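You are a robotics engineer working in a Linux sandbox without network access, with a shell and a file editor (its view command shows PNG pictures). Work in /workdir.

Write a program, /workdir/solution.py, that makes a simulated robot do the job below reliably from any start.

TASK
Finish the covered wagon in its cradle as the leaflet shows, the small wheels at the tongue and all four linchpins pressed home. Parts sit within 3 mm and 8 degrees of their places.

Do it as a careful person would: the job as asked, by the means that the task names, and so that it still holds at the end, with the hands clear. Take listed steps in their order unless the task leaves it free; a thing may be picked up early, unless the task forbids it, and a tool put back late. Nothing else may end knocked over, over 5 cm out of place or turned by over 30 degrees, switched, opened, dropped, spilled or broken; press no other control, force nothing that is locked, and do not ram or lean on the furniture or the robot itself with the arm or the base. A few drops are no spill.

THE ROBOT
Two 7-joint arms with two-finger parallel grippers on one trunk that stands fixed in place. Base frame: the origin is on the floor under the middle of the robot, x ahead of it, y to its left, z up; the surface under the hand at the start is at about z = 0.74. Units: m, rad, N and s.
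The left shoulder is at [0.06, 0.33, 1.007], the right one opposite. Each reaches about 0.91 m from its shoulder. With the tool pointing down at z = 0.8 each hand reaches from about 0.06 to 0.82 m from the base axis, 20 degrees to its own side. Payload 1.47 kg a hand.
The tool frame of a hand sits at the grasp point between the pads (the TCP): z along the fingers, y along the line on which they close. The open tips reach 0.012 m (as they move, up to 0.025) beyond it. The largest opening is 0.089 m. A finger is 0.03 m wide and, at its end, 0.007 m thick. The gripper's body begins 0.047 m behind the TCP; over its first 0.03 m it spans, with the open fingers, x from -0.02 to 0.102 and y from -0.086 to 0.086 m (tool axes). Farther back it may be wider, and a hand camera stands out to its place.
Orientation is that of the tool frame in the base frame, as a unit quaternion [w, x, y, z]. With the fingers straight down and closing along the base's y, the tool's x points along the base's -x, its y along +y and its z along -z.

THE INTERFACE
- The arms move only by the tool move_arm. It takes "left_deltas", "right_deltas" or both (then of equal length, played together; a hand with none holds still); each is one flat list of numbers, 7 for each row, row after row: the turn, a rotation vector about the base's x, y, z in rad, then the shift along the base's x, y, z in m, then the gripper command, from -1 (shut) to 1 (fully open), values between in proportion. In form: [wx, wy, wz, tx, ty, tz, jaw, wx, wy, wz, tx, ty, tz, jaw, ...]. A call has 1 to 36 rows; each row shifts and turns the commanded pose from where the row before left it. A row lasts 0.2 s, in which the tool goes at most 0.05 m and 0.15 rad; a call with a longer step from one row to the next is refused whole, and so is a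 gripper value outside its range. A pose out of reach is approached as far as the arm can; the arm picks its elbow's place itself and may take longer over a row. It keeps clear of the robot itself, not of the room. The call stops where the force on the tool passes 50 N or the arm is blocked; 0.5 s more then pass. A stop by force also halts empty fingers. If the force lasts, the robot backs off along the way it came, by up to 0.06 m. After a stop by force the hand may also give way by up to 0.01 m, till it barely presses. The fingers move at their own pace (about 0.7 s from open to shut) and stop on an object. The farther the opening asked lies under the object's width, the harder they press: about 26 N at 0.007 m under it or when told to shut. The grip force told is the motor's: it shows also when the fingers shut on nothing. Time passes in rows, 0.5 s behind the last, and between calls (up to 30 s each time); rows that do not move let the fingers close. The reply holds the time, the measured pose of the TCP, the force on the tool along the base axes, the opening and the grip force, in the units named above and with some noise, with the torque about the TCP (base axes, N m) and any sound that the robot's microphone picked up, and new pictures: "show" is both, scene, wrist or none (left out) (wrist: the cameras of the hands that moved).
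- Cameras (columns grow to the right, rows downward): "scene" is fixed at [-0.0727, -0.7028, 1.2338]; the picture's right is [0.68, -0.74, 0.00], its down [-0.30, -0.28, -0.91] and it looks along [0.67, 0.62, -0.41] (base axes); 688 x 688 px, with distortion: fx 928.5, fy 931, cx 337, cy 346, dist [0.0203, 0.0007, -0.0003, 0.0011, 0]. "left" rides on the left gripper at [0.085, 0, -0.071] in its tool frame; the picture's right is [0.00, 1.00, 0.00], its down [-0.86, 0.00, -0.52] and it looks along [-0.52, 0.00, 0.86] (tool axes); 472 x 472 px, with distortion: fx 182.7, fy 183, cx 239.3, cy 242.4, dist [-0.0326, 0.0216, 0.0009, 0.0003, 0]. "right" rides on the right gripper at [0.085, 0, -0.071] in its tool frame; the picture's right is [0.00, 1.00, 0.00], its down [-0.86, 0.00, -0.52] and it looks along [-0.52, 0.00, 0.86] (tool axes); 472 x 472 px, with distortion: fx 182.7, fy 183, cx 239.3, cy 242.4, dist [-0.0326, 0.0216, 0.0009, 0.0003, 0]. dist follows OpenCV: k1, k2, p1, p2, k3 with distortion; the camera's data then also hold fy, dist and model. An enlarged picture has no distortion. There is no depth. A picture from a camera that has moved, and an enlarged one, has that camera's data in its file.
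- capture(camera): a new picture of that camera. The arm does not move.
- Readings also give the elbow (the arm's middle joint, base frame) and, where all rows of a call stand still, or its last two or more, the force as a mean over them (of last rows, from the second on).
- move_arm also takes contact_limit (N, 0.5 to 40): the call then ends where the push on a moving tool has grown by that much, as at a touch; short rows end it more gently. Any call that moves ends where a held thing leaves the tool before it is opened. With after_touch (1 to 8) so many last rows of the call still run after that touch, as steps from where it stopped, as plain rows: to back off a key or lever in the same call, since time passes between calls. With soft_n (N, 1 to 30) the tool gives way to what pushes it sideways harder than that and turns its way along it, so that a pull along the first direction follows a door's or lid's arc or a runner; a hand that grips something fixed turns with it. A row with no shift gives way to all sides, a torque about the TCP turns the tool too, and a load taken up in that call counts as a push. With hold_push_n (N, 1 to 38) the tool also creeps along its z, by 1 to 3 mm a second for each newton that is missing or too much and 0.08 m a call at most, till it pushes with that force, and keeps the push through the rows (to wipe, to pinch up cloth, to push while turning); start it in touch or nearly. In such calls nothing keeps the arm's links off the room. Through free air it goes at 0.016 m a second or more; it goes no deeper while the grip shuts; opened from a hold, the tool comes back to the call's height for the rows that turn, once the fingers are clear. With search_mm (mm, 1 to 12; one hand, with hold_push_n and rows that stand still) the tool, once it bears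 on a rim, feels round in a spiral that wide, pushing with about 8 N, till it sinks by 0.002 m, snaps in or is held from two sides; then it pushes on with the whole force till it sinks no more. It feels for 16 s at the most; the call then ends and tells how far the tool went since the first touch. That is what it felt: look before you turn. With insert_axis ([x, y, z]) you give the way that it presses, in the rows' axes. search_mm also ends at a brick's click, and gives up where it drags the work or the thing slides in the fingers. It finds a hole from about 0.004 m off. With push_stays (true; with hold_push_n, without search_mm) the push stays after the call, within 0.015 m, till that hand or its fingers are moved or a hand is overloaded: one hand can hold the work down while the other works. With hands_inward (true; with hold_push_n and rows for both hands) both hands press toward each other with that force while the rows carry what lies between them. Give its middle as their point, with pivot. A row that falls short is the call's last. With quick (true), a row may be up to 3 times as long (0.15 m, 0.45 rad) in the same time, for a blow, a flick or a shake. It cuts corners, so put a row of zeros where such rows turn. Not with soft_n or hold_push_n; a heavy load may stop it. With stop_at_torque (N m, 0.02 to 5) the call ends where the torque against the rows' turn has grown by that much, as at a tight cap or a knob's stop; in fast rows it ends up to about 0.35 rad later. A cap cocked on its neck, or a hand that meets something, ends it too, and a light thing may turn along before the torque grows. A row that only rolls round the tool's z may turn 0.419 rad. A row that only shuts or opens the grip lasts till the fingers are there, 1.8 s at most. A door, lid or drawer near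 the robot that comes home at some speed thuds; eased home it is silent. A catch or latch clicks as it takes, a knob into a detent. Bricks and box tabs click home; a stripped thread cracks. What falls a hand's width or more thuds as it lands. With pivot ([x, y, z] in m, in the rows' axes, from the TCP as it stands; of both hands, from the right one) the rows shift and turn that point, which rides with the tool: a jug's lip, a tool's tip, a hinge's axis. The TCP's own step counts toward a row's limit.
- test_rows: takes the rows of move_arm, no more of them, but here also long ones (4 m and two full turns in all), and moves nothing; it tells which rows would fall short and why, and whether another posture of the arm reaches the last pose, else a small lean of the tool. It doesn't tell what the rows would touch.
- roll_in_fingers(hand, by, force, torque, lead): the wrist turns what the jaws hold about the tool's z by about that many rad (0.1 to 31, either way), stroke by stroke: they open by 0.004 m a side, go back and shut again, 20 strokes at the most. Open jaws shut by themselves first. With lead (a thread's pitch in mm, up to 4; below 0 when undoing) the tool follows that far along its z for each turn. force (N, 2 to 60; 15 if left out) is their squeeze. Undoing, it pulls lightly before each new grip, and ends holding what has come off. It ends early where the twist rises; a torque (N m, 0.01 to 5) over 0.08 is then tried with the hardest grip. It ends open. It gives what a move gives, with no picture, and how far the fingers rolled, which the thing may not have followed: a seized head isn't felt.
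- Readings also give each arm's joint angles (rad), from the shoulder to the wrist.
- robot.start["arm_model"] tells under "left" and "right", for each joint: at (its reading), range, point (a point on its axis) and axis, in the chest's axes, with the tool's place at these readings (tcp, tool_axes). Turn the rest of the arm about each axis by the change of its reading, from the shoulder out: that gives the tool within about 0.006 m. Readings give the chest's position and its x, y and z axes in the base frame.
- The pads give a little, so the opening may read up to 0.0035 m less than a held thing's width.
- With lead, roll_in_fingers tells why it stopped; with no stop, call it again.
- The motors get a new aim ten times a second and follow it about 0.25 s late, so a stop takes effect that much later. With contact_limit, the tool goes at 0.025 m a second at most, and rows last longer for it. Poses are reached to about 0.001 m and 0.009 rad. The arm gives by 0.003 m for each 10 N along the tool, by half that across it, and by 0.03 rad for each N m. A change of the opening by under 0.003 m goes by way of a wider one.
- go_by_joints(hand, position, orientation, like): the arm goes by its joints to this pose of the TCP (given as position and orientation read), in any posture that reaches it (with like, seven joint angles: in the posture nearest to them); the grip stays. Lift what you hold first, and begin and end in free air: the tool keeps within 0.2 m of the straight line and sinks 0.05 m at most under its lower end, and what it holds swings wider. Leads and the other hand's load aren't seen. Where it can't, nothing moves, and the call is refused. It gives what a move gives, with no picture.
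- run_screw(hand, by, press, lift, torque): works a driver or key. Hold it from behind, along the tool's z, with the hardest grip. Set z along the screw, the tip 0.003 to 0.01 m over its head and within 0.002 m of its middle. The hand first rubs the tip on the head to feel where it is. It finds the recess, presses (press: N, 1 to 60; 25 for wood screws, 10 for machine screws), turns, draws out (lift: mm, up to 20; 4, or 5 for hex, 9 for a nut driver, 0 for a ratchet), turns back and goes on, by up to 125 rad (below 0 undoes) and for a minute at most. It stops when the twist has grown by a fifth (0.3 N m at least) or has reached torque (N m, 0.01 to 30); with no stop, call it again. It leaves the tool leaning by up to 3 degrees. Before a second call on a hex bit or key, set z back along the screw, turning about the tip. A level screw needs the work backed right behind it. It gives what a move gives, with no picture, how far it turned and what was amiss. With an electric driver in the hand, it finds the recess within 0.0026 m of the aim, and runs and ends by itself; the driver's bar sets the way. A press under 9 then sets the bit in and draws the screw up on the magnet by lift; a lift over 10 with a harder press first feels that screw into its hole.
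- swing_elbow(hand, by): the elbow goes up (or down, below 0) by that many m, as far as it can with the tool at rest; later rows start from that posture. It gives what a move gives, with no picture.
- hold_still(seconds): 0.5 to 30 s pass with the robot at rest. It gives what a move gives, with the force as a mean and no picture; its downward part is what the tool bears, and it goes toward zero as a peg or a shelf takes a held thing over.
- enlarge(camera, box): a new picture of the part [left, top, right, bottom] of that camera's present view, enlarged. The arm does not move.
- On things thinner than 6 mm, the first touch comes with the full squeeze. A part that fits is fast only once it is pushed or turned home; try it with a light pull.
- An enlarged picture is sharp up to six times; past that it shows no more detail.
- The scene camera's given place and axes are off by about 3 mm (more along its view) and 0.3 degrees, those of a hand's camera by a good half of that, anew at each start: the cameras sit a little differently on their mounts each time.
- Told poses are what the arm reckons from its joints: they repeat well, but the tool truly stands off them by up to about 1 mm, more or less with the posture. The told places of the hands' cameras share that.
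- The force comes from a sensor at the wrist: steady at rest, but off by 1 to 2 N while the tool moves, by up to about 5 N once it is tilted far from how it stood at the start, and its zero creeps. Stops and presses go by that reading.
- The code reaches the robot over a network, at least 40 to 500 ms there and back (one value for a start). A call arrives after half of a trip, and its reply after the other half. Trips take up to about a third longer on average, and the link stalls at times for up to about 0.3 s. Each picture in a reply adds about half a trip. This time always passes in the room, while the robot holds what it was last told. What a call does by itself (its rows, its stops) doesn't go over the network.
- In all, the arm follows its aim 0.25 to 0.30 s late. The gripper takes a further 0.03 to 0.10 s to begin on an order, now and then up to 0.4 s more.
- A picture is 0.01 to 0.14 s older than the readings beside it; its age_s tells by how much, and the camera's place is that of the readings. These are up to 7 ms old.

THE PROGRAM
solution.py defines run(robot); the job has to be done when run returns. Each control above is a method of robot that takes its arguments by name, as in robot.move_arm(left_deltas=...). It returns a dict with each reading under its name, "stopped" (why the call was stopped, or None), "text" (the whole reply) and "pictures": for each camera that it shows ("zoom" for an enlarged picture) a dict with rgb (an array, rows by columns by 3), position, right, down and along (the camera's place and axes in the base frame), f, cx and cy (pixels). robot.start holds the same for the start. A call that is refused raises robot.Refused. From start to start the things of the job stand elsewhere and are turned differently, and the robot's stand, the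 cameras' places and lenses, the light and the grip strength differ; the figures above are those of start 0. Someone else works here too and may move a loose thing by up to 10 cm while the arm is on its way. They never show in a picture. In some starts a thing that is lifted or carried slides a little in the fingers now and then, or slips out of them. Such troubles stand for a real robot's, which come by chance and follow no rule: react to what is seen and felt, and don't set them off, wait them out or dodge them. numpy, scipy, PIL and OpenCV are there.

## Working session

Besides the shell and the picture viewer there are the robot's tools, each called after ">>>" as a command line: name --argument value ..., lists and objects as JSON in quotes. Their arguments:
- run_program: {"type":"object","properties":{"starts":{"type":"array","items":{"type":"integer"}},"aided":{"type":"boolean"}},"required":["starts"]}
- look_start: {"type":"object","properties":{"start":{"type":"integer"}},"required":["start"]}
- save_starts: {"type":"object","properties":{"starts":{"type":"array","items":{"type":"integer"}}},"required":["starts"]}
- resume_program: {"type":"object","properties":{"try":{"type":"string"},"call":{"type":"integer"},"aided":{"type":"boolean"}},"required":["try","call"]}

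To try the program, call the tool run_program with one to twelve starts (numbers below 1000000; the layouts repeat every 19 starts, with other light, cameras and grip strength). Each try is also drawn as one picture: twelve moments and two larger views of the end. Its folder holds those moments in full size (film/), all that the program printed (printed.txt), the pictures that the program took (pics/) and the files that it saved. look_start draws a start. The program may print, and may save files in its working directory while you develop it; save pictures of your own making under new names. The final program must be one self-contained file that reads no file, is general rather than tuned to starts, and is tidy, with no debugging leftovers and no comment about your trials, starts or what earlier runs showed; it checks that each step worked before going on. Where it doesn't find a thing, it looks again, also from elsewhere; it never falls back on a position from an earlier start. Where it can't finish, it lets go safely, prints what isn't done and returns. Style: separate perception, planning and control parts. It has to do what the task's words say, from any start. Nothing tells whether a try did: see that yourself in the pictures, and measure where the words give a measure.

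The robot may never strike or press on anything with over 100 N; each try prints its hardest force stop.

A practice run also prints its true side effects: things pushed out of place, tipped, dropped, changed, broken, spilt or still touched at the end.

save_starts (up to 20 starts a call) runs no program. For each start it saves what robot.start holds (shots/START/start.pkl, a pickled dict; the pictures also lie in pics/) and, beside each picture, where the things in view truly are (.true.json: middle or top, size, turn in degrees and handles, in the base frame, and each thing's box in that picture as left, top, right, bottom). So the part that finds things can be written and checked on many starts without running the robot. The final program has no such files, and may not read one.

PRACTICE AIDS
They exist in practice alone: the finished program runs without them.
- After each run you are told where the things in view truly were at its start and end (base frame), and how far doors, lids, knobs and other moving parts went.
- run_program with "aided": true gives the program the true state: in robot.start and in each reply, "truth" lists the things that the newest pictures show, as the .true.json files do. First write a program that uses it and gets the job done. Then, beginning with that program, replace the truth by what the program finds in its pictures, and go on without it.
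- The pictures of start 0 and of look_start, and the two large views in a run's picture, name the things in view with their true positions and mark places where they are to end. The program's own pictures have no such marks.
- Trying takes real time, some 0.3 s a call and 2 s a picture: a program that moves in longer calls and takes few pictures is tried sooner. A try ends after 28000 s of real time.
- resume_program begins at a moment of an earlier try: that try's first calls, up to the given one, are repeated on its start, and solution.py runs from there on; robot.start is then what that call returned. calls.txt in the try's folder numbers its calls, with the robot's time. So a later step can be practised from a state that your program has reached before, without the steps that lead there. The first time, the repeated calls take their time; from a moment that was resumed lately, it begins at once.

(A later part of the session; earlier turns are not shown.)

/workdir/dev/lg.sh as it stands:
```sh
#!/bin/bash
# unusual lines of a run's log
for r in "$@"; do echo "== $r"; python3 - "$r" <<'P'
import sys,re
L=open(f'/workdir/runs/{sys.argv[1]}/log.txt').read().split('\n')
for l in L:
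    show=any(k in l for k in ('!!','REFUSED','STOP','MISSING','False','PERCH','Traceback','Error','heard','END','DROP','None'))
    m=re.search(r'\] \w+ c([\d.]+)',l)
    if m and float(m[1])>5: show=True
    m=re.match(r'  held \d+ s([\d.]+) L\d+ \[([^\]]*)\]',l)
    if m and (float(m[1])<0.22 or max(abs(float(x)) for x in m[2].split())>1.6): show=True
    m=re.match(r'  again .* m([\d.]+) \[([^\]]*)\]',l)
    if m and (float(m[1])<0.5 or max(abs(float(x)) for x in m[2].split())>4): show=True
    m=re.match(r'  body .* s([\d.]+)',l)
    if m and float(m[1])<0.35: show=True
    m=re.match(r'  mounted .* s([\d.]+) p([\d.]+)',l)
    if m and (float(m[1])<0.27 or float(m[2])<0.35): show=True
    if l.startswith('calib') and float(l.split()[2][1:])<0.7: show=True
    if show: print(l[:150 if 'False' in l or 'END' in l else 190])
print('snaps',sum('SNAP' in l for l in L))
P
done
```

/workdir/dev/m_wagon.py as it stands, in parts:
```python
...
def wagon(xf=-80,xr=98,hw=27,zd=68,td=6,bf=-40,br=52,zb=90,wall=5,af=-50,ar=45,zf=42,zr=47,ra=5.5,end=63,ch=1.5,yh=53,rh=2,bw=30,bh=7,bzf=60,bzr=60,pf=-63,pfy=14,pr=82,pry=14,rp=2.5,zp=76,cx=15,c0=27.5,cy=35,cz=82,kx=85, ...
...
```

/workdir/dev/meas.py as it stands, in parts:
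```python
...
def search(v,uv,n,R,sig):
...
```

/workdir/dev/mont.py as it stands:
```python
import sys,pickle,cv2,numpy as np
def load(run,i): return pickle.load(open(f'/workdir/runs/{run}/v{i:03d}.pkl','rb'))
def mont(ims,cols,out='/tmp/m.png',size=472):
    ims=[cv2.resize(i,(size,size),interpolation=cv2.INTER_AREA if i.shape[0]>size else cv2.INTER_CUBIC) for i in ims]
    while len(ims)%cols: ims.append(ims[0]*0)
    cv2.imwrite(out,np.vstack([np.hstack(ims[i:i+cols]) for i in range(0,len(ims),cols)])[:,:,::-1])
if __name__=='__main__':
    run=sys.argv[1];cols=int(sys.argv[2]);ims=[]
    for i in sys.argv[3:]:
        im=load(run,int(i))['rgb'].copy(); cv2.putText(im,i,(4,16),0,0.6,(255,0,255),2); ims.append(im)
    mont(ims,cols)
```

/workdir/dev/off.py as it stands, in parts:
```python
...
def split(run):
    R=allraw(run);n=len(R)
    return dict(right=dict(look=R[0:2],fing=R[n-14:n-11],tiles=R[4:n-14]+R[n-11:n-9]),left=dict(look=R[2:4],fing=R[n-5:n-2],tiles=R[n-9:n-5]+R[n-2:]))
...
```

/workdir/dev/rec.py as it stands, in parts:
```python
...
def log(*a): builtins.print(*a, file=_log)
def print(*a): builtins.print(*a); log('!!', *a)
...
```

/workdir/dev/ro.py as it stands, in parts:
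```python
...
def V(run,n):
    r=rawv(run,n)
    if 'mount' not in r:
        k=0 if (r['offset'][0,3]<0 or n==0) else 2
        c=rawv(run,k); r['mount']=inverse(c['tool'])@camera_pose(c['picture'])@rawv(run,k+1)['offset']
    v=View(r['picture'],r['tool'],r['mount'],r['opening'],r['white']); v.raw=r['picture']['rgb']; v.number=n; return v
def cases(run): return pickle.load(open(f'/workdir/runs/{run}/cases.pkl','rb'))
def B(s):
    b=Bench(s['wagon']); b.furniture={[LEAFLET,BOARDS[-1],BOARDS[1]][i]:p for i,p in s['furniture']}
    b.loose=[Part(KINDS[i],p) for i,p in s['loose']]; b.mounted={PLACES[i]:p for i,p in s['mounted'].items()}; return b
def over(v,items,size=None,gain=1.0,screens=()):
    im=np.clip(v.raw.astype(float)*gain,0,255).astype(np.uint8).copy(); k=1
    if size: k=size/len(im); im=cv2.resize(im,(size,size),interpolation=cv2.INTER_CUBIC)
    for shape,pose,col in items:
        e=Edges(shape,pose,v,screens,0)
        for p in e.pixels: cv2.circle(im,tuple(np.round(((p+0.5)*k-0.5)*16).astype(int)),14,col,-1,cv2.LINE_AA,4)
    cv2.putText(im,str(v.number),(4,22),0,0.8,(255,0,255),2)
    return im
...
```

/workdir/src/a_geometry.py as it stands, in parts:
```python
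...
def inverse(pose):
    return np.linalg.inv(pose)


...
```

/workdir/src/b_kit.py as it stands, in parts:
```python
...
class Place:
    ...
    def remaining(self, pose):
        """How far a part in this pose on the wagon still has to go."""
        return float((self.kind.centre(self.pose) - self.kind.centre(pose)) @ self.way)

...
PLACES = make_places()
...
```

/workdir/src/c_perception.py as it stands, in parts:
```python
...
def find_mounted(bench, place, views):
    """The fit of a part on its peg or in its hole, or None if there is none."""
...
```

```bash
cd /workdir; sed -n '/left front linchpin \[call/,$p' runs/017_start2/log.txt | cut -c1-260 | head -90
```

```text
left front linchpin [call 152, 356s] left c2.7 short0 lean-7 cant0 cam-60 held [-9.5  0.0 26.1] at [-135.0 -219.0   13.5]
  again [36, 37] m0.83 [0.1 0.4 0.0][ 0.0 -0.0 -0.3] low0.0 tw0
!! left front linchpin: the linchpin slipped out of the fingers
  STOP 165 move_arm stopped in row 1 (left hand): the held thing left the tool; the commanded pose is now the measured one
!! Looking round: the left arm was stopped: stopped in row 1 (left hand): the held thing left the tool; the commanded pose is now the measured one
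  body [38, 39, 40, 41] s0.44 L6845 [-1.1 -0.4  0.5][-0.1 -0.1 -0.4] #176
  mounted left front wheel 38 s0.44 p0.71 L926 [-0.1  0.1 -0.6][ 0.1 -0.1 -0.2]
  mounted left rear wheel 38 s0.46 p0.81 L1069 [-0.8  0.2 -0.5][ 0.4 -0.5 -0.5]
PARTS 42 57 li[ -68 -159   11]t90 se[-110  100   18]t0 ho[-167 -305   30]t0 li[ -5 215  23]t0 ba[-114 -133   14]t0 li[  16 -219   23]t0 sm[-63 191  32]t90 li[-132  195   14]t0 ba[ -9 299  23]t0 la[  37 -195   37]t90
left front linchpin [call 208, 491s] left c2.8 short0 lean7 cant0 cam76 held [ 9.5  0.0 26.1] at [ -4.8 215.0  22.5]
  again [58, 59] m0.76 [-0.9 -0.8  0.0][-0.0  0.0  0.2] low9.0 tw0
  held 60 s0.52 L57 [-0.3  0.0 -0.1][ 0.7 -0.3  0.1]
  body [61] s0.68 L408 [-0.8 -0.4 -0.0][ 0.2 -0.3 -0.2] #224
  held 62 s0.46 L57 [-0.0 -0.0  0.1][ 0.1  0.0 -0.0]
  body [61, 63] s0.61 L839 [-0.8 -0.4 -1.2][ 0.5  0.3 -0.3] #227
 15.6:0.2/0.3a0.3 14.7:0.2/0.2a0.3 13.8:0.2/0.1a0.3 12.2:0.7/0.3a0.2 11.5:1.4/0.3a0.2 10.0:1.8/0.7 9.7:2.3/0.5 6.9:1.2/0.4 6.4:3.0/0.8 4.9:4.7/1.1 4.0:6.4/2.3 1.0:4.8/0.3SNAP -0.2:5.9/1.5 -0.7:8.9/2.3 -1.5:10.0/2.2 -1.9:10.4/2.3 True lean8 cant1 cam90 off [ 0.
  body [64] s0.73 L378 [-0.8  0.1  0.6][ 3.2  0.2 -0.1] #249
  mounted left front linchpin 64 s0.69 p0.73 L46 [ 0.0 -0.1  0.6][-0.6 -0.2  0.0]
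left rear linchpin [call 249, 598s] right c3.3 short0 lean7 cant-0 cam-60 held [ 9.5  0.0 26.1] at [-132.3  191.1   13.5]
  again [65, 66] m0.86 [-1.2 -0.2  0.0][0.0 0.0 0.0] low0.0 tw0
  held 67 s0.51 L57 [0.3 0.0 0.4][ 0.7 -0.4  0.1]
  body [68] s0.64 L378 [-1.2 -0.4  0.6][ 3.0  0.1 -0.2] #266
  held 69 s0.43 L57 [-0.0  0.0  0.1][ 0.1  0.2 -0.0]
  body [68, 70] s0.57 L710 [-0.9 -0.6 -1.5][ 3.3 -0.3 -0.1] #269
 15.9:0.2/0.2a0.0 14.4:0.9/0.2a0.5 13.4:0.7/1.3a0.3 12.9:1.5/0.6a0.5 11.0:1.2/0.6a0.5 10.2:1.7/0.8 8.9:2.3/0.7 8.0:4.0/1.3 6.8:5.8/2.3 6.1:7.6/2.3 5.1:9.7/2.8 3.9:10.0/1.9 1.7:10.6/2.9 1.4:11.4/2.6 1.1:14.7/3.8 True lean11 cant1 cam90 off [0.1 0.5 1.2]
  body [71] s0.61 L345 [-1.1 -0.4 -1.3][ 0.4  0.0 -0.7] #290
  mounted left rear linchpin 71 s0.49 p0.65 L46 [-0.2 -0.1  4.9][ 0.3 -0.9  0.0]
  body [72] s0.46 L630 [-1.9 -0.4 -0.4][-0.4  0.1 -0.7] #294
  mounted left rear linchpin 72 s0.71 p0.72 L48 [0.1 0.1 4.9][-0.4  0.4  0.1]
 6.7:-0.3/0.1 5.9:0.1/0.4 4.9:0.2/0.2 3.8:1.1/0.2 3.6:2.2/0.3 3.5:4.1/0.9 2.8:6.3/0.4 2.5:7.4/0.1 2.3:8.4/0.3 2.3:10.4/1.3 2.1:12.1/2.3 1.8:13.7/3.0  body [73] s0.42 L625 [-1.7 -0.1 -1.0][ 1.4 -1.0 -0.1] #312
  mounted left rear linchpin 73 s0.71 p0.73 L49 [-0.1 -0.1  3.9][0.5 0.9 0.0]
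  body [74] s0.48 L605 [-2.0 -0.5  1.0][ 2.1  0.2 -0.1] #314
  mounted left rear linchpin 74 s0.72 p0.73 L48 [ 0.0 -0.1  3.7][-0.0  0.2  0.1]
 5.5:0.1/0.2 4.5:-0.3/0.3 3.6:2.4/0.3 3.4:4.6/0.4 3.3:6.1/1.1 3.2:7.3/1.4 3.1:9.0/2.1 3.0:10.8/2.6 2.8:12.0/1.9 2.8:13.5/3.1  body [75] s0.46 L656 [-1.6 -0.1  1.1][ 2.4  0.3 -0.1] #330
  mounted left rear linchpin 75 s0.67 p0.75 L48 [ 0.1 -0.2  3.9][-0.3  0.7  0.1]
  body [76] s0.48 L624 [-1.4 -0.4  1.4][ 2.2  0.3 -0.0] #332
  mounted left rear linchpin 76 s0.70 p0.75 L48 [ 0.1 -0.2  4.0][-0.1  0.6  0.0]
 5.7:-0.4/0.4 4.6:-0.3/0.6 3.7:0.1/0.4 3.6:1.6/0.3 3.5:3.7/0.7 3.4:4.9/1.0 3.1:8.9/2.5 3.0:10.0/1.9 2.9:11.6/2.7 2.7:13.2/3.1  body [77] s0.45 L642 [-1.4 -0.2  1.3][ 2.3  0.4 -0.1] #348
  mounted left rear linchpin 77 s0.66 p0.71 L49 [ 0.1 -0.2  3.9][-0.3  0.8  0.0]
  body [78] s0.47 L640 [-1.7 -0.1  1.2][ 2.2  0.4 -0.1] #350
  mounted left rear linchpin 78 s0.68 p0.76 L48 [ 0.2 -0.2  4.0][-0.1  0.6  0.0]
 5.6:0.0/0.6 4.4:0.1/0.7 3.7:1.9/1.0 3.6:3.9/1.0 3.5:5.4/0.7 3.4:7.2/1.8 3.3:8.2/1.4 3.1:10.1/1.8 3.0:11.7/2.6 2.8:14.1/3.3  body [79] s0.46 L640 [-1.1  0.0  1.2][ 2.4  0.4 -0.1] #366
  mounted left rear linchpin 79 s0.67 p0.69 L49 [ 0.1 -0.2  3.8][-0.3  0.7  0.1]
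  body [80] s0.49 L617 [-1.0 -0.3  1.3][ 2.3  0.2 -0.0] #368
  mounted left rear linchpin 80 s0.69 p0.75 L48 [ 0.1 -0.2  3.9][ 0.1  0.7 -0.1]
 5.5:0.6/0.3 4.2:0.3/0.2 3.4:0.9/0.4 3.3:4.1/1.3 3.3:5.8/1.9 3.4:7.5/2.3 3.3:9.2/3.2 3.2:10.8/4.0 3.1:12.6/4.6 2.9:14.3/4.9  body [81] s0.46 L648 [-1.2 -0.1  1.1][ 2.3  0.4 -0.0] #384
  mounted left rear linchpin 81 s0.70 p0.70 L49 [0.0 0.0 3.7][-0.9  0.3  0.0]
  body [82] s0.48 L628 [-1.0 -0.6  1.2][2.2 0.4 0.0] #386
  mounted left rear linchpin 82 s0.70 p0.70 L48 [0.0 0.1 3.8][-0.9  0.4 -0.0]
 5.4:0.1/0.1 4.3:-0.2/0.2 3.8:1.0/0.4 3.8:2.5/0.2 3.6:5.5/1.0 3.3:6.5/0.6 3.0:9.0/2.4 2.9:10.6/3.0 3.0:11.8/2.5 2.9:13.4/2.4  body [83] s0.43 L642 [-0.9  0.1  1.3][ 2.4  0.4 -0.1] #402
  mounted left rear linchpin 83 s0.66 p0.74 L49 [ 0.0 -0.2  3.5][-0.1  0.4  0.0]
  body [84] s0.47 L653 [-1.0 -0.0  1.2][ 2.4  0.4 -0.0] #404
  mounted left rear linchpin 84 s0.69 p0.73 L48 [-0.1 -0.1  3.3][-0.1  0.0 -0.0]
 5.2:0.4/0.2 4.1:0.4/0.6 3.5:2.0/0.8 3.4:3.9/1.5 3.3:5.3/0.7 3.2:7.3/1.8 3.2:8.3/1.1 3.1:9.9/2.0 3.0:12.1/2.7 2.7:13.8/3.6  body [85] s0.46 L642 [-1.1 -0.1  1.4][ 2.5  0.6 -0.0] #420
  mounted left rear linchpin 85 s0.69 p0.70 L49 [-0.1 -0.2  3.1][0.2 0.0 0.0]
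  body [86] s0.48 L639 [-1.1 -0.2  1.4][2.3 0.6 0.0] #422
  mounted left rear linchpin 86 s0.67 p0.72 L48 [ 0.0 -0.2  3.3][0.2 0.2 0.0]
 4.7:0.3/0.5 3.6:0.5/0.4 3.2:3.1/0.3 3.2:3.3/1.0 3.1:5.0/1.1 2.9:8.3/2.3 2.8:10.5/3.1 2.7:12.5/4.1 2.9:13.8/4.3  body [87] s0.48 L649 [-1.0  0.0  1.3][ 2.4  0.7 -0.1] #437
  mounted left rear linchpin 87 s0.69 p0.70 L48 [ 0.1 -0.1  3.2][ 0.0  0.7 -0.0]
  body [88] s0.46 L644 [-0.9 -0.2  1.2][2.4 0.8 0.0] #439
  mounted left rear linchpin 88 s0.67 p0.75 L48 [ 0.0 -0.1  3.1][-0.1  0.3  0.0]
 4.8:-0.1/0.5 4.2:-0.1/0.1 3.8:1.3/0.8 3.7:3.7/0.4 3.5:5.5/0.9 3.4:7.3/1.7 3.3:8.5/1.1 3.2:10.4/2.0 3.0:14.0/3.7  body [89] s0.45 L642 [-0.9  0.0  1.6][ 2.4  0.8 -0.0] #454
  mounted left rear linchpin 89 s0.66 p0.71 L49 [-0.0 -0.2  3.2][-0.1  0.3 -0.0]
  body [90] s0.47 L632 [-1.0 -0.3  1.4][ 2.3  0.8 -0.0] #456
  mounted left rear linchpin 90 s0.68 p0.71 L48 [ 0.1 -0.1  3.3][ 0.2  0.4 -0.0]
 5.2:-1.0/0.4 4.2:-0.6/0.9 3.3:-0.1/0.9 3.2:1.8/0.5 3.0:5.6/1.5 3.1:7.2/2.3 3.0:8.9/2.3 2.9:9.9/2.4 2.8:11.3/2.6 2.7:13.1/3.2  body [91] s0.46 L638 [-1.1  0.2  1.3][2.3 0.9 0.0] #472
  mounted left rear linchpin 91 s0.66 p0.72 L48 [ 0.2 -0.2  3.5][ 0.3  0.6 -0.0]
  body [92] s0.48 L640 [-0.9 -0.2  1.6][2.4 1.0 0.0] #474
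  mounted left rear linchpin 92 s0.70 p0.73 L48 [ 0.1 -0.2  3.3][ 0.2  0.4 -0.1]
 4.9:0.2/0.3 4.0:-0.1/0.4 3.5:0.7/0.8 3.5:2.2/0.0 3.3:5.5/1.7 3.2:7.5/2.2 3.1:9.2/2.8 2.9:11.0/3.9 2.8:12.2/3.6 2.7:13.8/4.1  body [93] s0.45 L639 [-0.9 -0.1  1.7][ 2.5  1.1 -0.0] #490
  mounted left rear linchpin 93 s0.69 p0.70 L48 [ 0.2 -0.2  3.6][-0.0  0.9  0.0]
  body [94] s0.48 L614 [-1.0 -0.2  1.8][2.4 1.1 0.0] #492
  mounted left rear linchpin 94 s0.70 p0.71 L48 [ 0.1 -0.1  3.3][ 0.3  0.6 -0.1]
 5.5:-0.1/0.5 4.5:-0.1/0.4 3.4:0.2/0.3 3.4:3.1/1.0 3.3:3.4/0.7 3.2:6.6/1.9 3.2:8.6/2.7 3.1:10.2/3.2 3.0:11.9/4.1 2.9:13.7/4.8  body [95] s0.45 L647 [-1.3 -0.1  1.3][2.3 0.3 0.0] #508
  mounted left rear linchpin 95 s0.68 p0.70 L49 [-0.1 -0.1  3.0][-0.2  0.2  0.0]
  body [96] s0.49 L630 [-1.1 -0.2  1.1][2.2 0.3 0.1] #510
  mounted left rear linchpin 96 s0.67 p0.72 L48 [ 0.0 -0.1  3.1][-0.1  0.5  0.1]
 4.9:0.0/0.2 3.8:0.2/0.5 3.4:2.5/0.2 3.3:4.4/0.8 3.1:6.1/1.0 3.0:6.8/0.1 2.8:9.1/1.6 2.7:10.2/1.4 2.6:12.3/2.3 2.7:15.3/3.5  body [97] s0.47 L650 [-1.0 -0.0  1.4][ 2.4  0.4 -0.0] #526
  mounted left rear linchpin 97 s0.69 p0.69 L49 [ 0.1 -0.3  3.5][ 0.4  0.6 -0.0]
  body [98] s0.48 L637 [-1.0 -0.1  1.3][2.4 0.3 0.0] #528
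  mounted left rear linchpin 98 s0.67 p0.73 L48 [ 0.1 -0.3  3.5][0.3 0.7 0.0]
 5.0:-0.4/0.2 3.9:-0.8/0.1 3.2:1.8/0.5 3.2:3.2/1.2 3.1:4.9/0.9 3.0:6.6/1.7 3.0:8.4/2.1 2.9:10.4/2.9 2.7:12.3/3.9 2.6:15.1/5.0  body [99] s0.44 L640 [-1.0 -0.0  1.3][ 2.4  0.4 -0.0] #544
  mounted left rear linchpin 99 s0.67 p0.68 L49 [-0.1 -0.2  2.9][-0.1  0.2  0.1]
  body [100] s0.48 L619 [-1.0 -0.3  1.1][2.3 0.4 0.1] #546
  mounted left rear linchpin 100 s0.71 p0.68 L48 [ 0.0 -0.1  3.1][-0.0  0.5  0.1]
 4.3:-0.1/0.5 3.6:1.3/0.9 3.5:3.5/1.7 3.3:5.6/2.4 3.2:6.9/2.1 3.0:8.6/2.7 2.9:10.2/3.4 3.1:12.4/4.1 3.0:13.8/4.1  body [101] s0.46 L645 [-1.0 -0.1  1.1][ 2.3  0.2 -0.0] #561
  mounted left rear linchpin 101 s0.74 p0.67 L49 [ 0.0 -0.0  3.3][-0.4  0.4  0.0]
!! Not done: left rear linchpin, right front wheel, right rear wheel, right front linchpin, right rear linchpin, left barrel, right barrel, seat, hood
END 562 1198 cpu 90 {'go_by_joints': [40.0, 175.0, 198.0], 'move_arm': [420.0, 812.0, 598.0], 'enlarge': [102.0, 110.0, 0.0]}
```

```bash
cd /workdir/dev; export OMP_NUM_THREADS=1 OPENBLAS_NUM_THREADS=1; python3 - <<'E'
from ro import *
run='017_start2'; ims=[]; W=PLACES[1]
for c in cases(run):
    if c['f']=='body' and c['views'][-1] in (61,63,64,68,70,71,72,101):
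        b=B(c['bench']); b.wagon=c['out']; v=V(run,c['views'][-1]); f=find_mounted(b,W,[v])
        print(v.number, f and (round(f.support,2), round(f.length*1e3), round(W.remaining(inverse(b.wagon)@f.pose)*1e3,1)))
        ims.append(over(v,[(W.kind.shape,b.wagon@W.pose,(0,255,0))],gain=1.5))
mont(ims,4,size=400)
E
```

```text
61 None
63 None
64 None
68 (np.float64(0.51), 265, 0.3)
70 (np.float64(0.45), 244, 0.6)
71 (np.float64(0.51), 372, 5.6)
72 (np.float64(0.44), 150, 4.8)
101 (np.float64(0.45), 150, 5.2)
```

View /tmp/m.png

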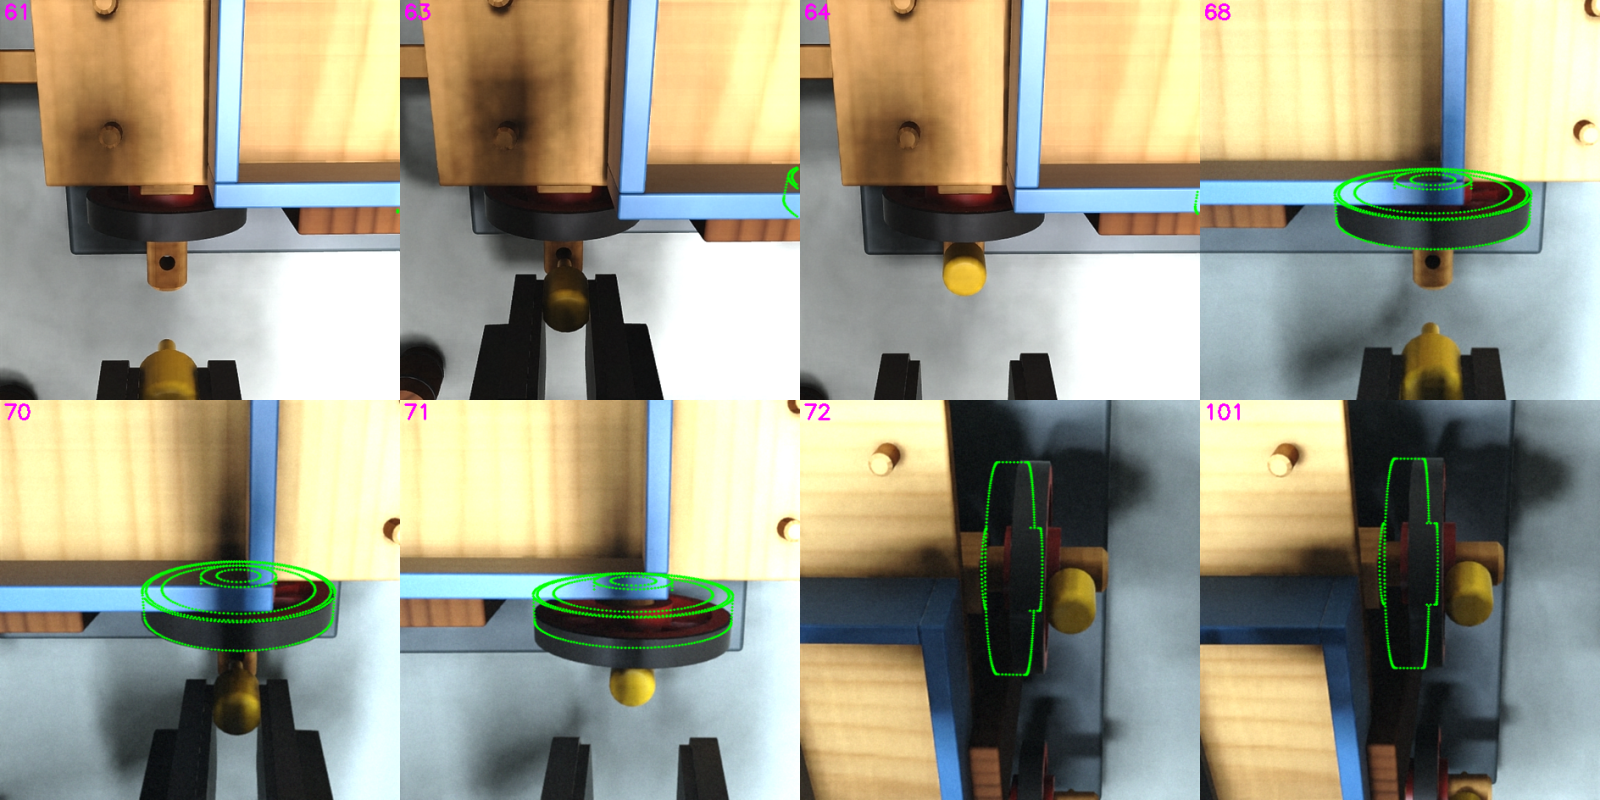

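```bash
cd /workdir; dev/lg.sh 017_start1 017_start16 | cut -c1-200; python3 - <<'E'
import glob,re,numpy as np
Z={}
for f in sorted(glob.glob('/workdir/runs/01[2-7]*/log.txt')):
    if '017_start2' in f: continue
    for l in open(f):
        m=re.search(r'mounted ([a-z ]+) \d+ s[\d.]+ p[\d.]+ L\d+ \[([^\]]*)\]',l)
        if m: Z.setdefault(m[1].split()[-1],[]).append([float(x) for x in m[2].split()])
for k,v in Z.items():
    v=np.array(v); print(k,len(v),np.percentile(v[:,2] if k!='wheel' else abs(v[abs(v[:,1])<8,1]),[0,1,10,50,90,99,100]).round(1))
print(sorted(z[2] for z in Z['linchpin'])[-12:])
E
```

```text
== 017_start1
  held 25 s0.30 L460 [-0.1 -0.0 -4.6][0.2 0.0 0.1]
 19.7:0.1/0.2a0.5 19.0:0.1/0.1a0.1 17.1:-0.0/0.1a0.5 16.0:0.3/0.3a0.1 15.0:0.4/0.9 13.4:-0.2/0.4 10.6:0.1/0.7 7.0:0.2/1.0 5.0:3.3/0.3 False lean1 cant
DROP large wheel mid [  29.1 -140.9   95.9]
!! left rear wheel: the large wheel slipped out of the fingers
right rear wheel [call 368, 871s] right c6.9 short14 lean60 cant-0 cam91 held [-12.0   0.0  18.6] at [  82.8 -109.0    7.0]
  REFUSED 385 go_by_joints it found no way there; nothing moved [0.73, 1.1, 0.0, 0.55, -0.41, 1.83, -0.9] [-0.01, -0.33, 0.01, 1.26, 0.0, 2.21, -0.01]
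  held 93 s0.55 L66 [-0.8 -0.1  3.3][1.1 0.3 0.0]
DROP linchpin mid [ 49.4 195.5  86.1]
!! right rear linchpin: the linchpin slipped out of the fingers
  again [120, 121] m0.85 [  8.3   5.9 -14.0][ 0.0 -0.0 -0.5] low40.8 tw0
right rear linchpin [call 536, 1249s] right c9.9 short0 lean30 cant0 cam90 held [ 3.1  0.0 28.6] at [ 45.8 -53.3  54.3]
   542 heard: pop
  again [141, 142] m0.00 None
!! seat: the seat is not where it was seen
  MISSING left rear linchpin [143, 144, 145, 146] 0.0
left rear linchpin [call 698, 1605s] left c11.6 short0 PERCH lean0 cant0 cam14 held [-7.8  0.0 21.9] at [ 39.4 216.6  15.0]
left rear linchpin [call 717, 1661s] right c9.8 short0 lean60 cant0 cam90 held [-8.1  0.0 28.6] at [ -6.8 280.3  15.0]
  body [176, 178] s0.29 L934 [-0.1  1.1  0.0][-0.0  0.1  0.3] #783
DROP hood mid [  22.3 -197.6  130.5]
!! hood: the hood slipped out of the fingers
hood [call 859, 1966s] right c3.9 short0 PERCH lean26 cant-21 cam160 held [-0.0 -0.0 11.8] at [  66.7 -117.8   28.1]
hood [call 880, 2020s] right c7.0 short0 PERCH lean45 cant0 cam-90 held [ 0.0 -0.0 11.8] at [ 119.1 -420.2   27.0]
  REFUSED 894 go_by_joints it found no way there; nothing moved [-0.16, -0.03, 0.0, 2.56, -1.16, 0.86, -0.82] [0.0, 0.71, -0.04, 1.56, -0.9, 1.06, 2.07]
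  STOP 895 go_by_joints stopped (right hand): the held thing left the tool; the commanded pose is now the measured one
!! hood: the hood slipped out of the fingers
END 988 2203 cpu 226 {'go_by_joints': [140.0, 542.0, 660.0], 'move_arm': [607.0, 1152.0, 962.0], 'enlarge': [239.0, 269.0, 0.0]}
snaps 5
== 017_start16
DROP small wheel over [-50.2 -72.6  98.5]
!! left front wheel: the small wheel slipped out of the fingers
DROP barrel mid [ 81.2  27.1 127.1]
!! right barrel: the barrel slipped out of the fingers
DROP seat mid [ 36.2 169.8 110.5]
!! seat: the seat slipped out of the fingers
seat [call 674, 1495s] left c9.8 short4 lean60 cant-0 cam-58 held [-3.2  0.0 28.7] at [121.1 178.4  12.3]
!! seat: the seat sits badly in the fingers
seat [call 748, 1677s] left c12.7 short4 lean60 cant-0 cam-58 held [-3.2  0.0 24.7] at [122.2 179.2  12.3]
!! seat: the seat sits badly in the fingers
seat [call 821, 1863s] left c17.2 short4 lean60 cant-0 cam-57 held [-3.2  0.0 24.7] at [121.4 180.3  12.3]
  body [215, 217] s0.34 L911 [-0.7 -1.0 -0.3][0.1 0.3 0.4] #841
END 903 2006 cpu 214 {'go_by_joints': [121.0, 515.0, 582.0], 'move_arm': [552.0, 1012.0, 867.0], 'enlarge': [230.0, 253.0, 0.0]}
snaps 4
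wheel 315 [0.  0.  0.1 1.2 2.3 2.7 2.7]
linchpin 246 [-2.4 -2.  -1.1 -0.5  0.2  1.   7.9]
barrel 107 [-4.1 -1.6 -0.7 -0.2  0.4  0.8  0.8]
seat 29 [-1.2 -1.2 -1.  -0.4 -0.1  0.5  0.6]
hood 24 [-1.9 -1.8 -0.7 -0.1  0.3  0.4  0.4]
[0.4, 0.4, 0.5, 0.5, 0.5, 0.6, 0.6, 0.8, 0.8, 1.1, 1.3, 7.9]
```

```bash
cd /workdir; sed -n '/DROP seat/,/^hood \[call/p' runs/017_start16/log.txt | grep -v "mounted [lr]" | cut -c1-200
```

```text
DROP seat mid [ 36.2 169.8 110.5]
!! seat: the seat slipped out of the fingers
  body [140, 141, 142, 143] s0.49 L5867 [ 1.4 -1.1 -0.6][ 0.2 -0.1 -0.0] #643
PARTS 144 159 ho[  61 -379   34]t15 se[121 178  12]t90
seat [call 674, 1495s] left c9.8 short4 lean60 cant-0 cam-58 held [-3.2  0.0 28.7] at [121.1 178.4  12.3]
  again [160, 161] m0.80 [ 0.0 -0.6  0.6][7.0 4.6 0.6] low0.0 tw8
  held 162 s0.57 L405 [-0.6  0.2  0.7][-0.5  1.3  0.4]
  body [163] s0.45 L632 [-0.5 -0.9 -0.1][-0.1 -0.1  0.3] #692
  held 164 s0.65 L341 [-0.4  0.1  0.6][0.3 0.8 0.3]
  body [163, 165] s0.37 L922 [-0.3 -1.2  0.2][-0.3 -0.2  0.2] #695
!! seat: the seat sits badly in the fingers
  body [166, 167, 168, 169] s0.47 L5939 [-0.1 -0.8 -0.1][0.1 0.1 0.1] #717
PARTS 170 185 ho[  62 -379   35]t16 se[122 179  12]t90
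seat [call 748, 1677s] left c12.7 short4 lean60 cant-0 cam-58 held [-3.2  0.0 24.7] at [122.2 179.2  12.3]
  again [186, 187] m0.79 [-0.2 -0.1  0.7][7.1 4.8 0.7] low0.0 tw9
  held 188 s0.58 L406 [-0.5  0.1  0.6][-0.3  1.2  0.2]
  body [189] s0.47 L615 [-0.4 -1.2  0.0][-0.2 -0.2  0.2] #765
  held 190 s0.65 L332 [-0.3  0.1  0.4][0.4 0.5 0.4]
  body [189, 191] s0.37 L902 [-0.6 -1.0 -0.2][-0.0  0.0  0.3] #768
!! seat: the seat sits badly in the fingers
  body [192, 193, 194, 195] s0.48 L5970 [-0.0 -0.9  0.3][0.1 0.0 0.1] #790
PARTS 196 211 ho[  64 -378   34]t15 se[121 180  12]t90
seat [call 821, 1863s] left c17.2 short4 lean60 cant-0 cam-57 held [-3.2  0.0 24.7] at [121.4 180.3  12.3]
  again [212, 213] m0.80 [ 0.5 -0.6  0.6][ 6.7  4.8 -0.0] low0.0 tw8
  held 214 s0.60 L407 [-0.7  0.1  0.4][-0.1  0.9 -0.1]
  body [215] s0.47 L614 [-0.3 -1.3  0.2][-0.1 -0.2  0.2] #838
  held 216 s0.68 L332 [-0.4  0.1  0.4][0.5 0.3 0.5]
  body [215, 217] s0.34 L911 [-0.7 -1.0 -0.3][0.1 0.3 0.4] #841
 6.5:-0.3/0.2a0.6 5.0:-0.2/0.2a0.7 3.8:-0.8/0.5a0.7 2.7:-0.4/0.4a0.7 1.6:-0.1/0.3a0.6 0.6:-0.5/0.5 -0.7:-0.6/0.6 True lean-32 cant-0 cam1 off [ 0.0 -0.3 -0.7]
  body [218] s0.52 L460 [-0.3 -1.5  0.1][-0.2 -0.1  0.3] #854
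  mounted seat 218 s0.71 p0.90 L323 [-1.1 -0.0  0.6][ 0.0  4.2 -0.3]
hood [call 854, 1922s] right c2.4 short0 lean15 cant-15 cam-23 held [0.0 0.0 3.9] at [  63.7 -377.5   34.5]
```

```bash
cd /workdir; sed -n '/DROP linchpin/,/^left barrel/p' runs/017_start1/log.txt | grep -v "mounted [lr]" | cut -c1-200; grep -A8 "held 25 " runs/017_start1/log.txt | cut -c1-250; grep -A1 "^seat \[call" runs/015_start42/log.txt | cut -c1-150; cd dev; export OMP_NUM_THREADS=1 OPENBLAS_NUM_THREADS=1; python3 t_surv.py 017_start1
```

```text
DROP linchpin mid [ 49.4 195.5  86.1]
!! right rear linchpin: the linchpin slipped out of the fingers
  body [100, 101, 102, 103] s0.46 L6320 [-0.7  0.1  0.0][-0.0  0.2 -0.3] #498
PARTS 104 119 ho[ -89 -444   30]t0 li[ 37 -59  68]t0 se[-135  391   18]t0 ba[ 154 -191   14]t0 ba[-51 291  23]t0
right rear linchpin [call 531, 1226s] right c3.5 short0 lean0 cant-0 cam-119 held [-13.5   0.0  28.1] at [ 37.5 -59.1  68.3]
  again [120, 121] m0.85 [  8.3   5.9 -14.0][ 0.0 -0.0 -0.5] low40.8 tw0
right rear linchpin [call 536, 1249s] right c9.9 short0 lean30 cant0 cam90 held [ 3.1  0.0 28.6] at [ 45.8 -53.3  54.3]
   542 heard: pop
  held 122 s0.66 L44 [-0.5  0.1 -0.3][ 0.1 -0.2  0.1]
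  body [123] s0.51 L395 [ 0.1 -0.2 -1.0][-1.5 -0.4  0.7] #548
  held 124 s0.54 L44 [-0.0  0.0 -0.0][-0.1 -0.3 -0.1]
  body [123, 125] s0.46 L662 [ 0.3 -0.1 -1.4][-1.1 -0.6  0.6] #551
 15.2:-0.0/0.4a0.3 14.5:-0.2/0.4a0.2 12.8:-0.0/0.9a0.2 12.1:0.4/0.3a0.4 11.2:1.1/0.4a0.5 10.2:1.6/0.5 8.4:1.7/0.6 6.8:2.2/0.4 6.4:3.9/0.9 5.0:5.3/1.8 3.7:6.9/2.0 1.4:4.8/0.2 -0.2:5.3/0.4SNAP -0.7:7.3/
  body [126] s0.50 L344 [ 0.2  0.8 -0.7][-0.2 -0.2 -0.0] #574
left barrel [call 576, 1356s] right c0.3 short0 lean7 cant0 cam14 held [-0.5  0.0 15.9] at [ 152.9 -191.2   14.0]
  held 25 s0.30 L460 [-0.1 -0.0 -4.6][0.2 0.0 0.1]
  body [24, 26] s0.56 L995 [-0.7  0.7  0.0][ 0.3 -0.3  0.2] #67
 19.7:0.1/0.2a0.5 19.0:0.1/0.1a0.1 17.1:-0.0/0.1a0.5 16.0:0.3/0.3a0.1 15.0:0.4/0.9 13.4:-0.2/0.4 10.6:0.1/0.7 7.0:0.2/1.0 5.0:3.3/0.3 False lean1 cant0 cam90 off [-1.1 -5.0  0.3]
  held 27 s0.31 L448 [ 0.0  0.0 -0.0][0.0 0.0 0.0]
  body [28] s0.57 L475 [-1.1  0.8  0.2][ 0.2 -0.2  0.8] #81
 19.6:-0.1/0.0a0.6 19.2:-0.2/0.1a0.8 19.7:-0.2/0.0a1.1 18.1:-0.3/0.1a0.7 17.3:-0.1/0.1a0.4 16.4:0.3/0.4a0.8 15.4:1.4/0.7a0.5 13.5:-0.0/0.7 10.1:0.1/0.7 6.7:0.0/0.1 3.5:0.1/0.5 -0.3:-0.1/0.4 True lean1 cant0 cam91 off [-0.5  0.3  0.2]
  body [29] s0.57 L471 [-1.0  1.1  0.4][ 0.4 -0.6  0.0] #101
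  mounted left front wheel 29 s0.49 p0.65 L374 [ -0.2 -15.1  -0.1][-0.1  0.0  0.2]
 13.8:0.3/0.2 9.7:0.1/0.2 6.6:0.2/0.1 1.7:0.0/0.2 0.5:0.2/0.3 -0.1:0.2/0.2 -1.1:1.2/0.2 -1.3:3.6/0.7  body [30] s0.62 L580 [-0.9  1.1  0.4][ 0.2 -0.4 -0.3] #115
seat [call 592, 1239s] right c4.5 short0 PERCH lean8 cant0 cam-13 held [-0.9  0.0 16.7] at [-152.8  346.7   12.3]
  again [122, 123] m0.84 [0.9 1.3 1.2][0.9 3.0 0.1] low1.0 tw3
--
seat [call 611, 1280s] right c3.9 short0 lean45 cant-0 cam-45 held [-5.1  0.0 21.2] at [-171.0   99.5   12.3]
  again [125, 126] m0.83 [ 0.7 -1.2  0.9][3.8 2.7 0.0] low0.2 tw5
start1 v4-20 n12  ho 76/31 se 70/-7 la 56,62/-3 sm 58,58/3 ba 50,69/10 li 65,74,59,52/10 19s
start1 v37-52 n12  ho 74/32 se 67/7 la 78,53/3 sm 55#3/4 ba 68,48/1 li 71,53,70,73/28 19s
start1 v104-119 n12  ho 74/23 se 69/11 ba 51,64/10 li 71#1/68 16s
start1 v147-162 n12  ho 76/30 se 67#3/-3 li 73/61 12s
```

```bash
cd /workdir; wc -l src/*.py; cat dev/build.sh; cat dev/sub.py; ls dev; ls /workdir
```

```text
   190 src/a_geometry.py
   306 src/b_kit.py
   480 src/c_perception.py
   517 src/d_planning.py
   615 src/e_control.py
  2108 total
#!/bin/bash
cd /workdir
cat src/*.py "$@" > solution.py
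python3 -m py_compile solution.py
def sub(path, old, new):
    path={'a':'/workdir/src/a_geometry.py','b':'/workdir/src/b_kit.py','p':'/workdir/src/c_perception.py','d':'/workdir/src/d_planning.py','c':'/workdir/src/e_control.py'}.get(path,path)
    s=open(path).read(); assert s.count(old)==1,(path,old[:60],s.count(old)); open(path,'w').write(s.replace(old,new))
C0.pkl
build.sh
dims.py
drop.py
e1.py
e2.py
e3.py
e4.py
e5.py
g_over.py
kin0.py
lg.sh
m_finger.py
m_finger2.py
m_parts.py
m_wagon.py
meas.py
mont.py
off.py
plan1.py
rec.py
ro.py
s1.py
show.py
sub.py
t1.py
t_board.py
t_cal.py
t_case.py
t_col.py
t_cov.py
t_dbg.py
t_drift.py
t_fall.py
t_fing.py
t_hole.py
t_hood.py
t_hood2.py
t_odd.py
t_paint.py
t_parts.py
t_plan.py
t_push7.py
t_scen.py
t_surv.py
t_tour.py
t_wag.py
tmp_a.py
topview.py
tri.py
tune.py
xlib.py
__pycache__
dev
dump.py
pics
runs
shots
solution.py
src
start0
```

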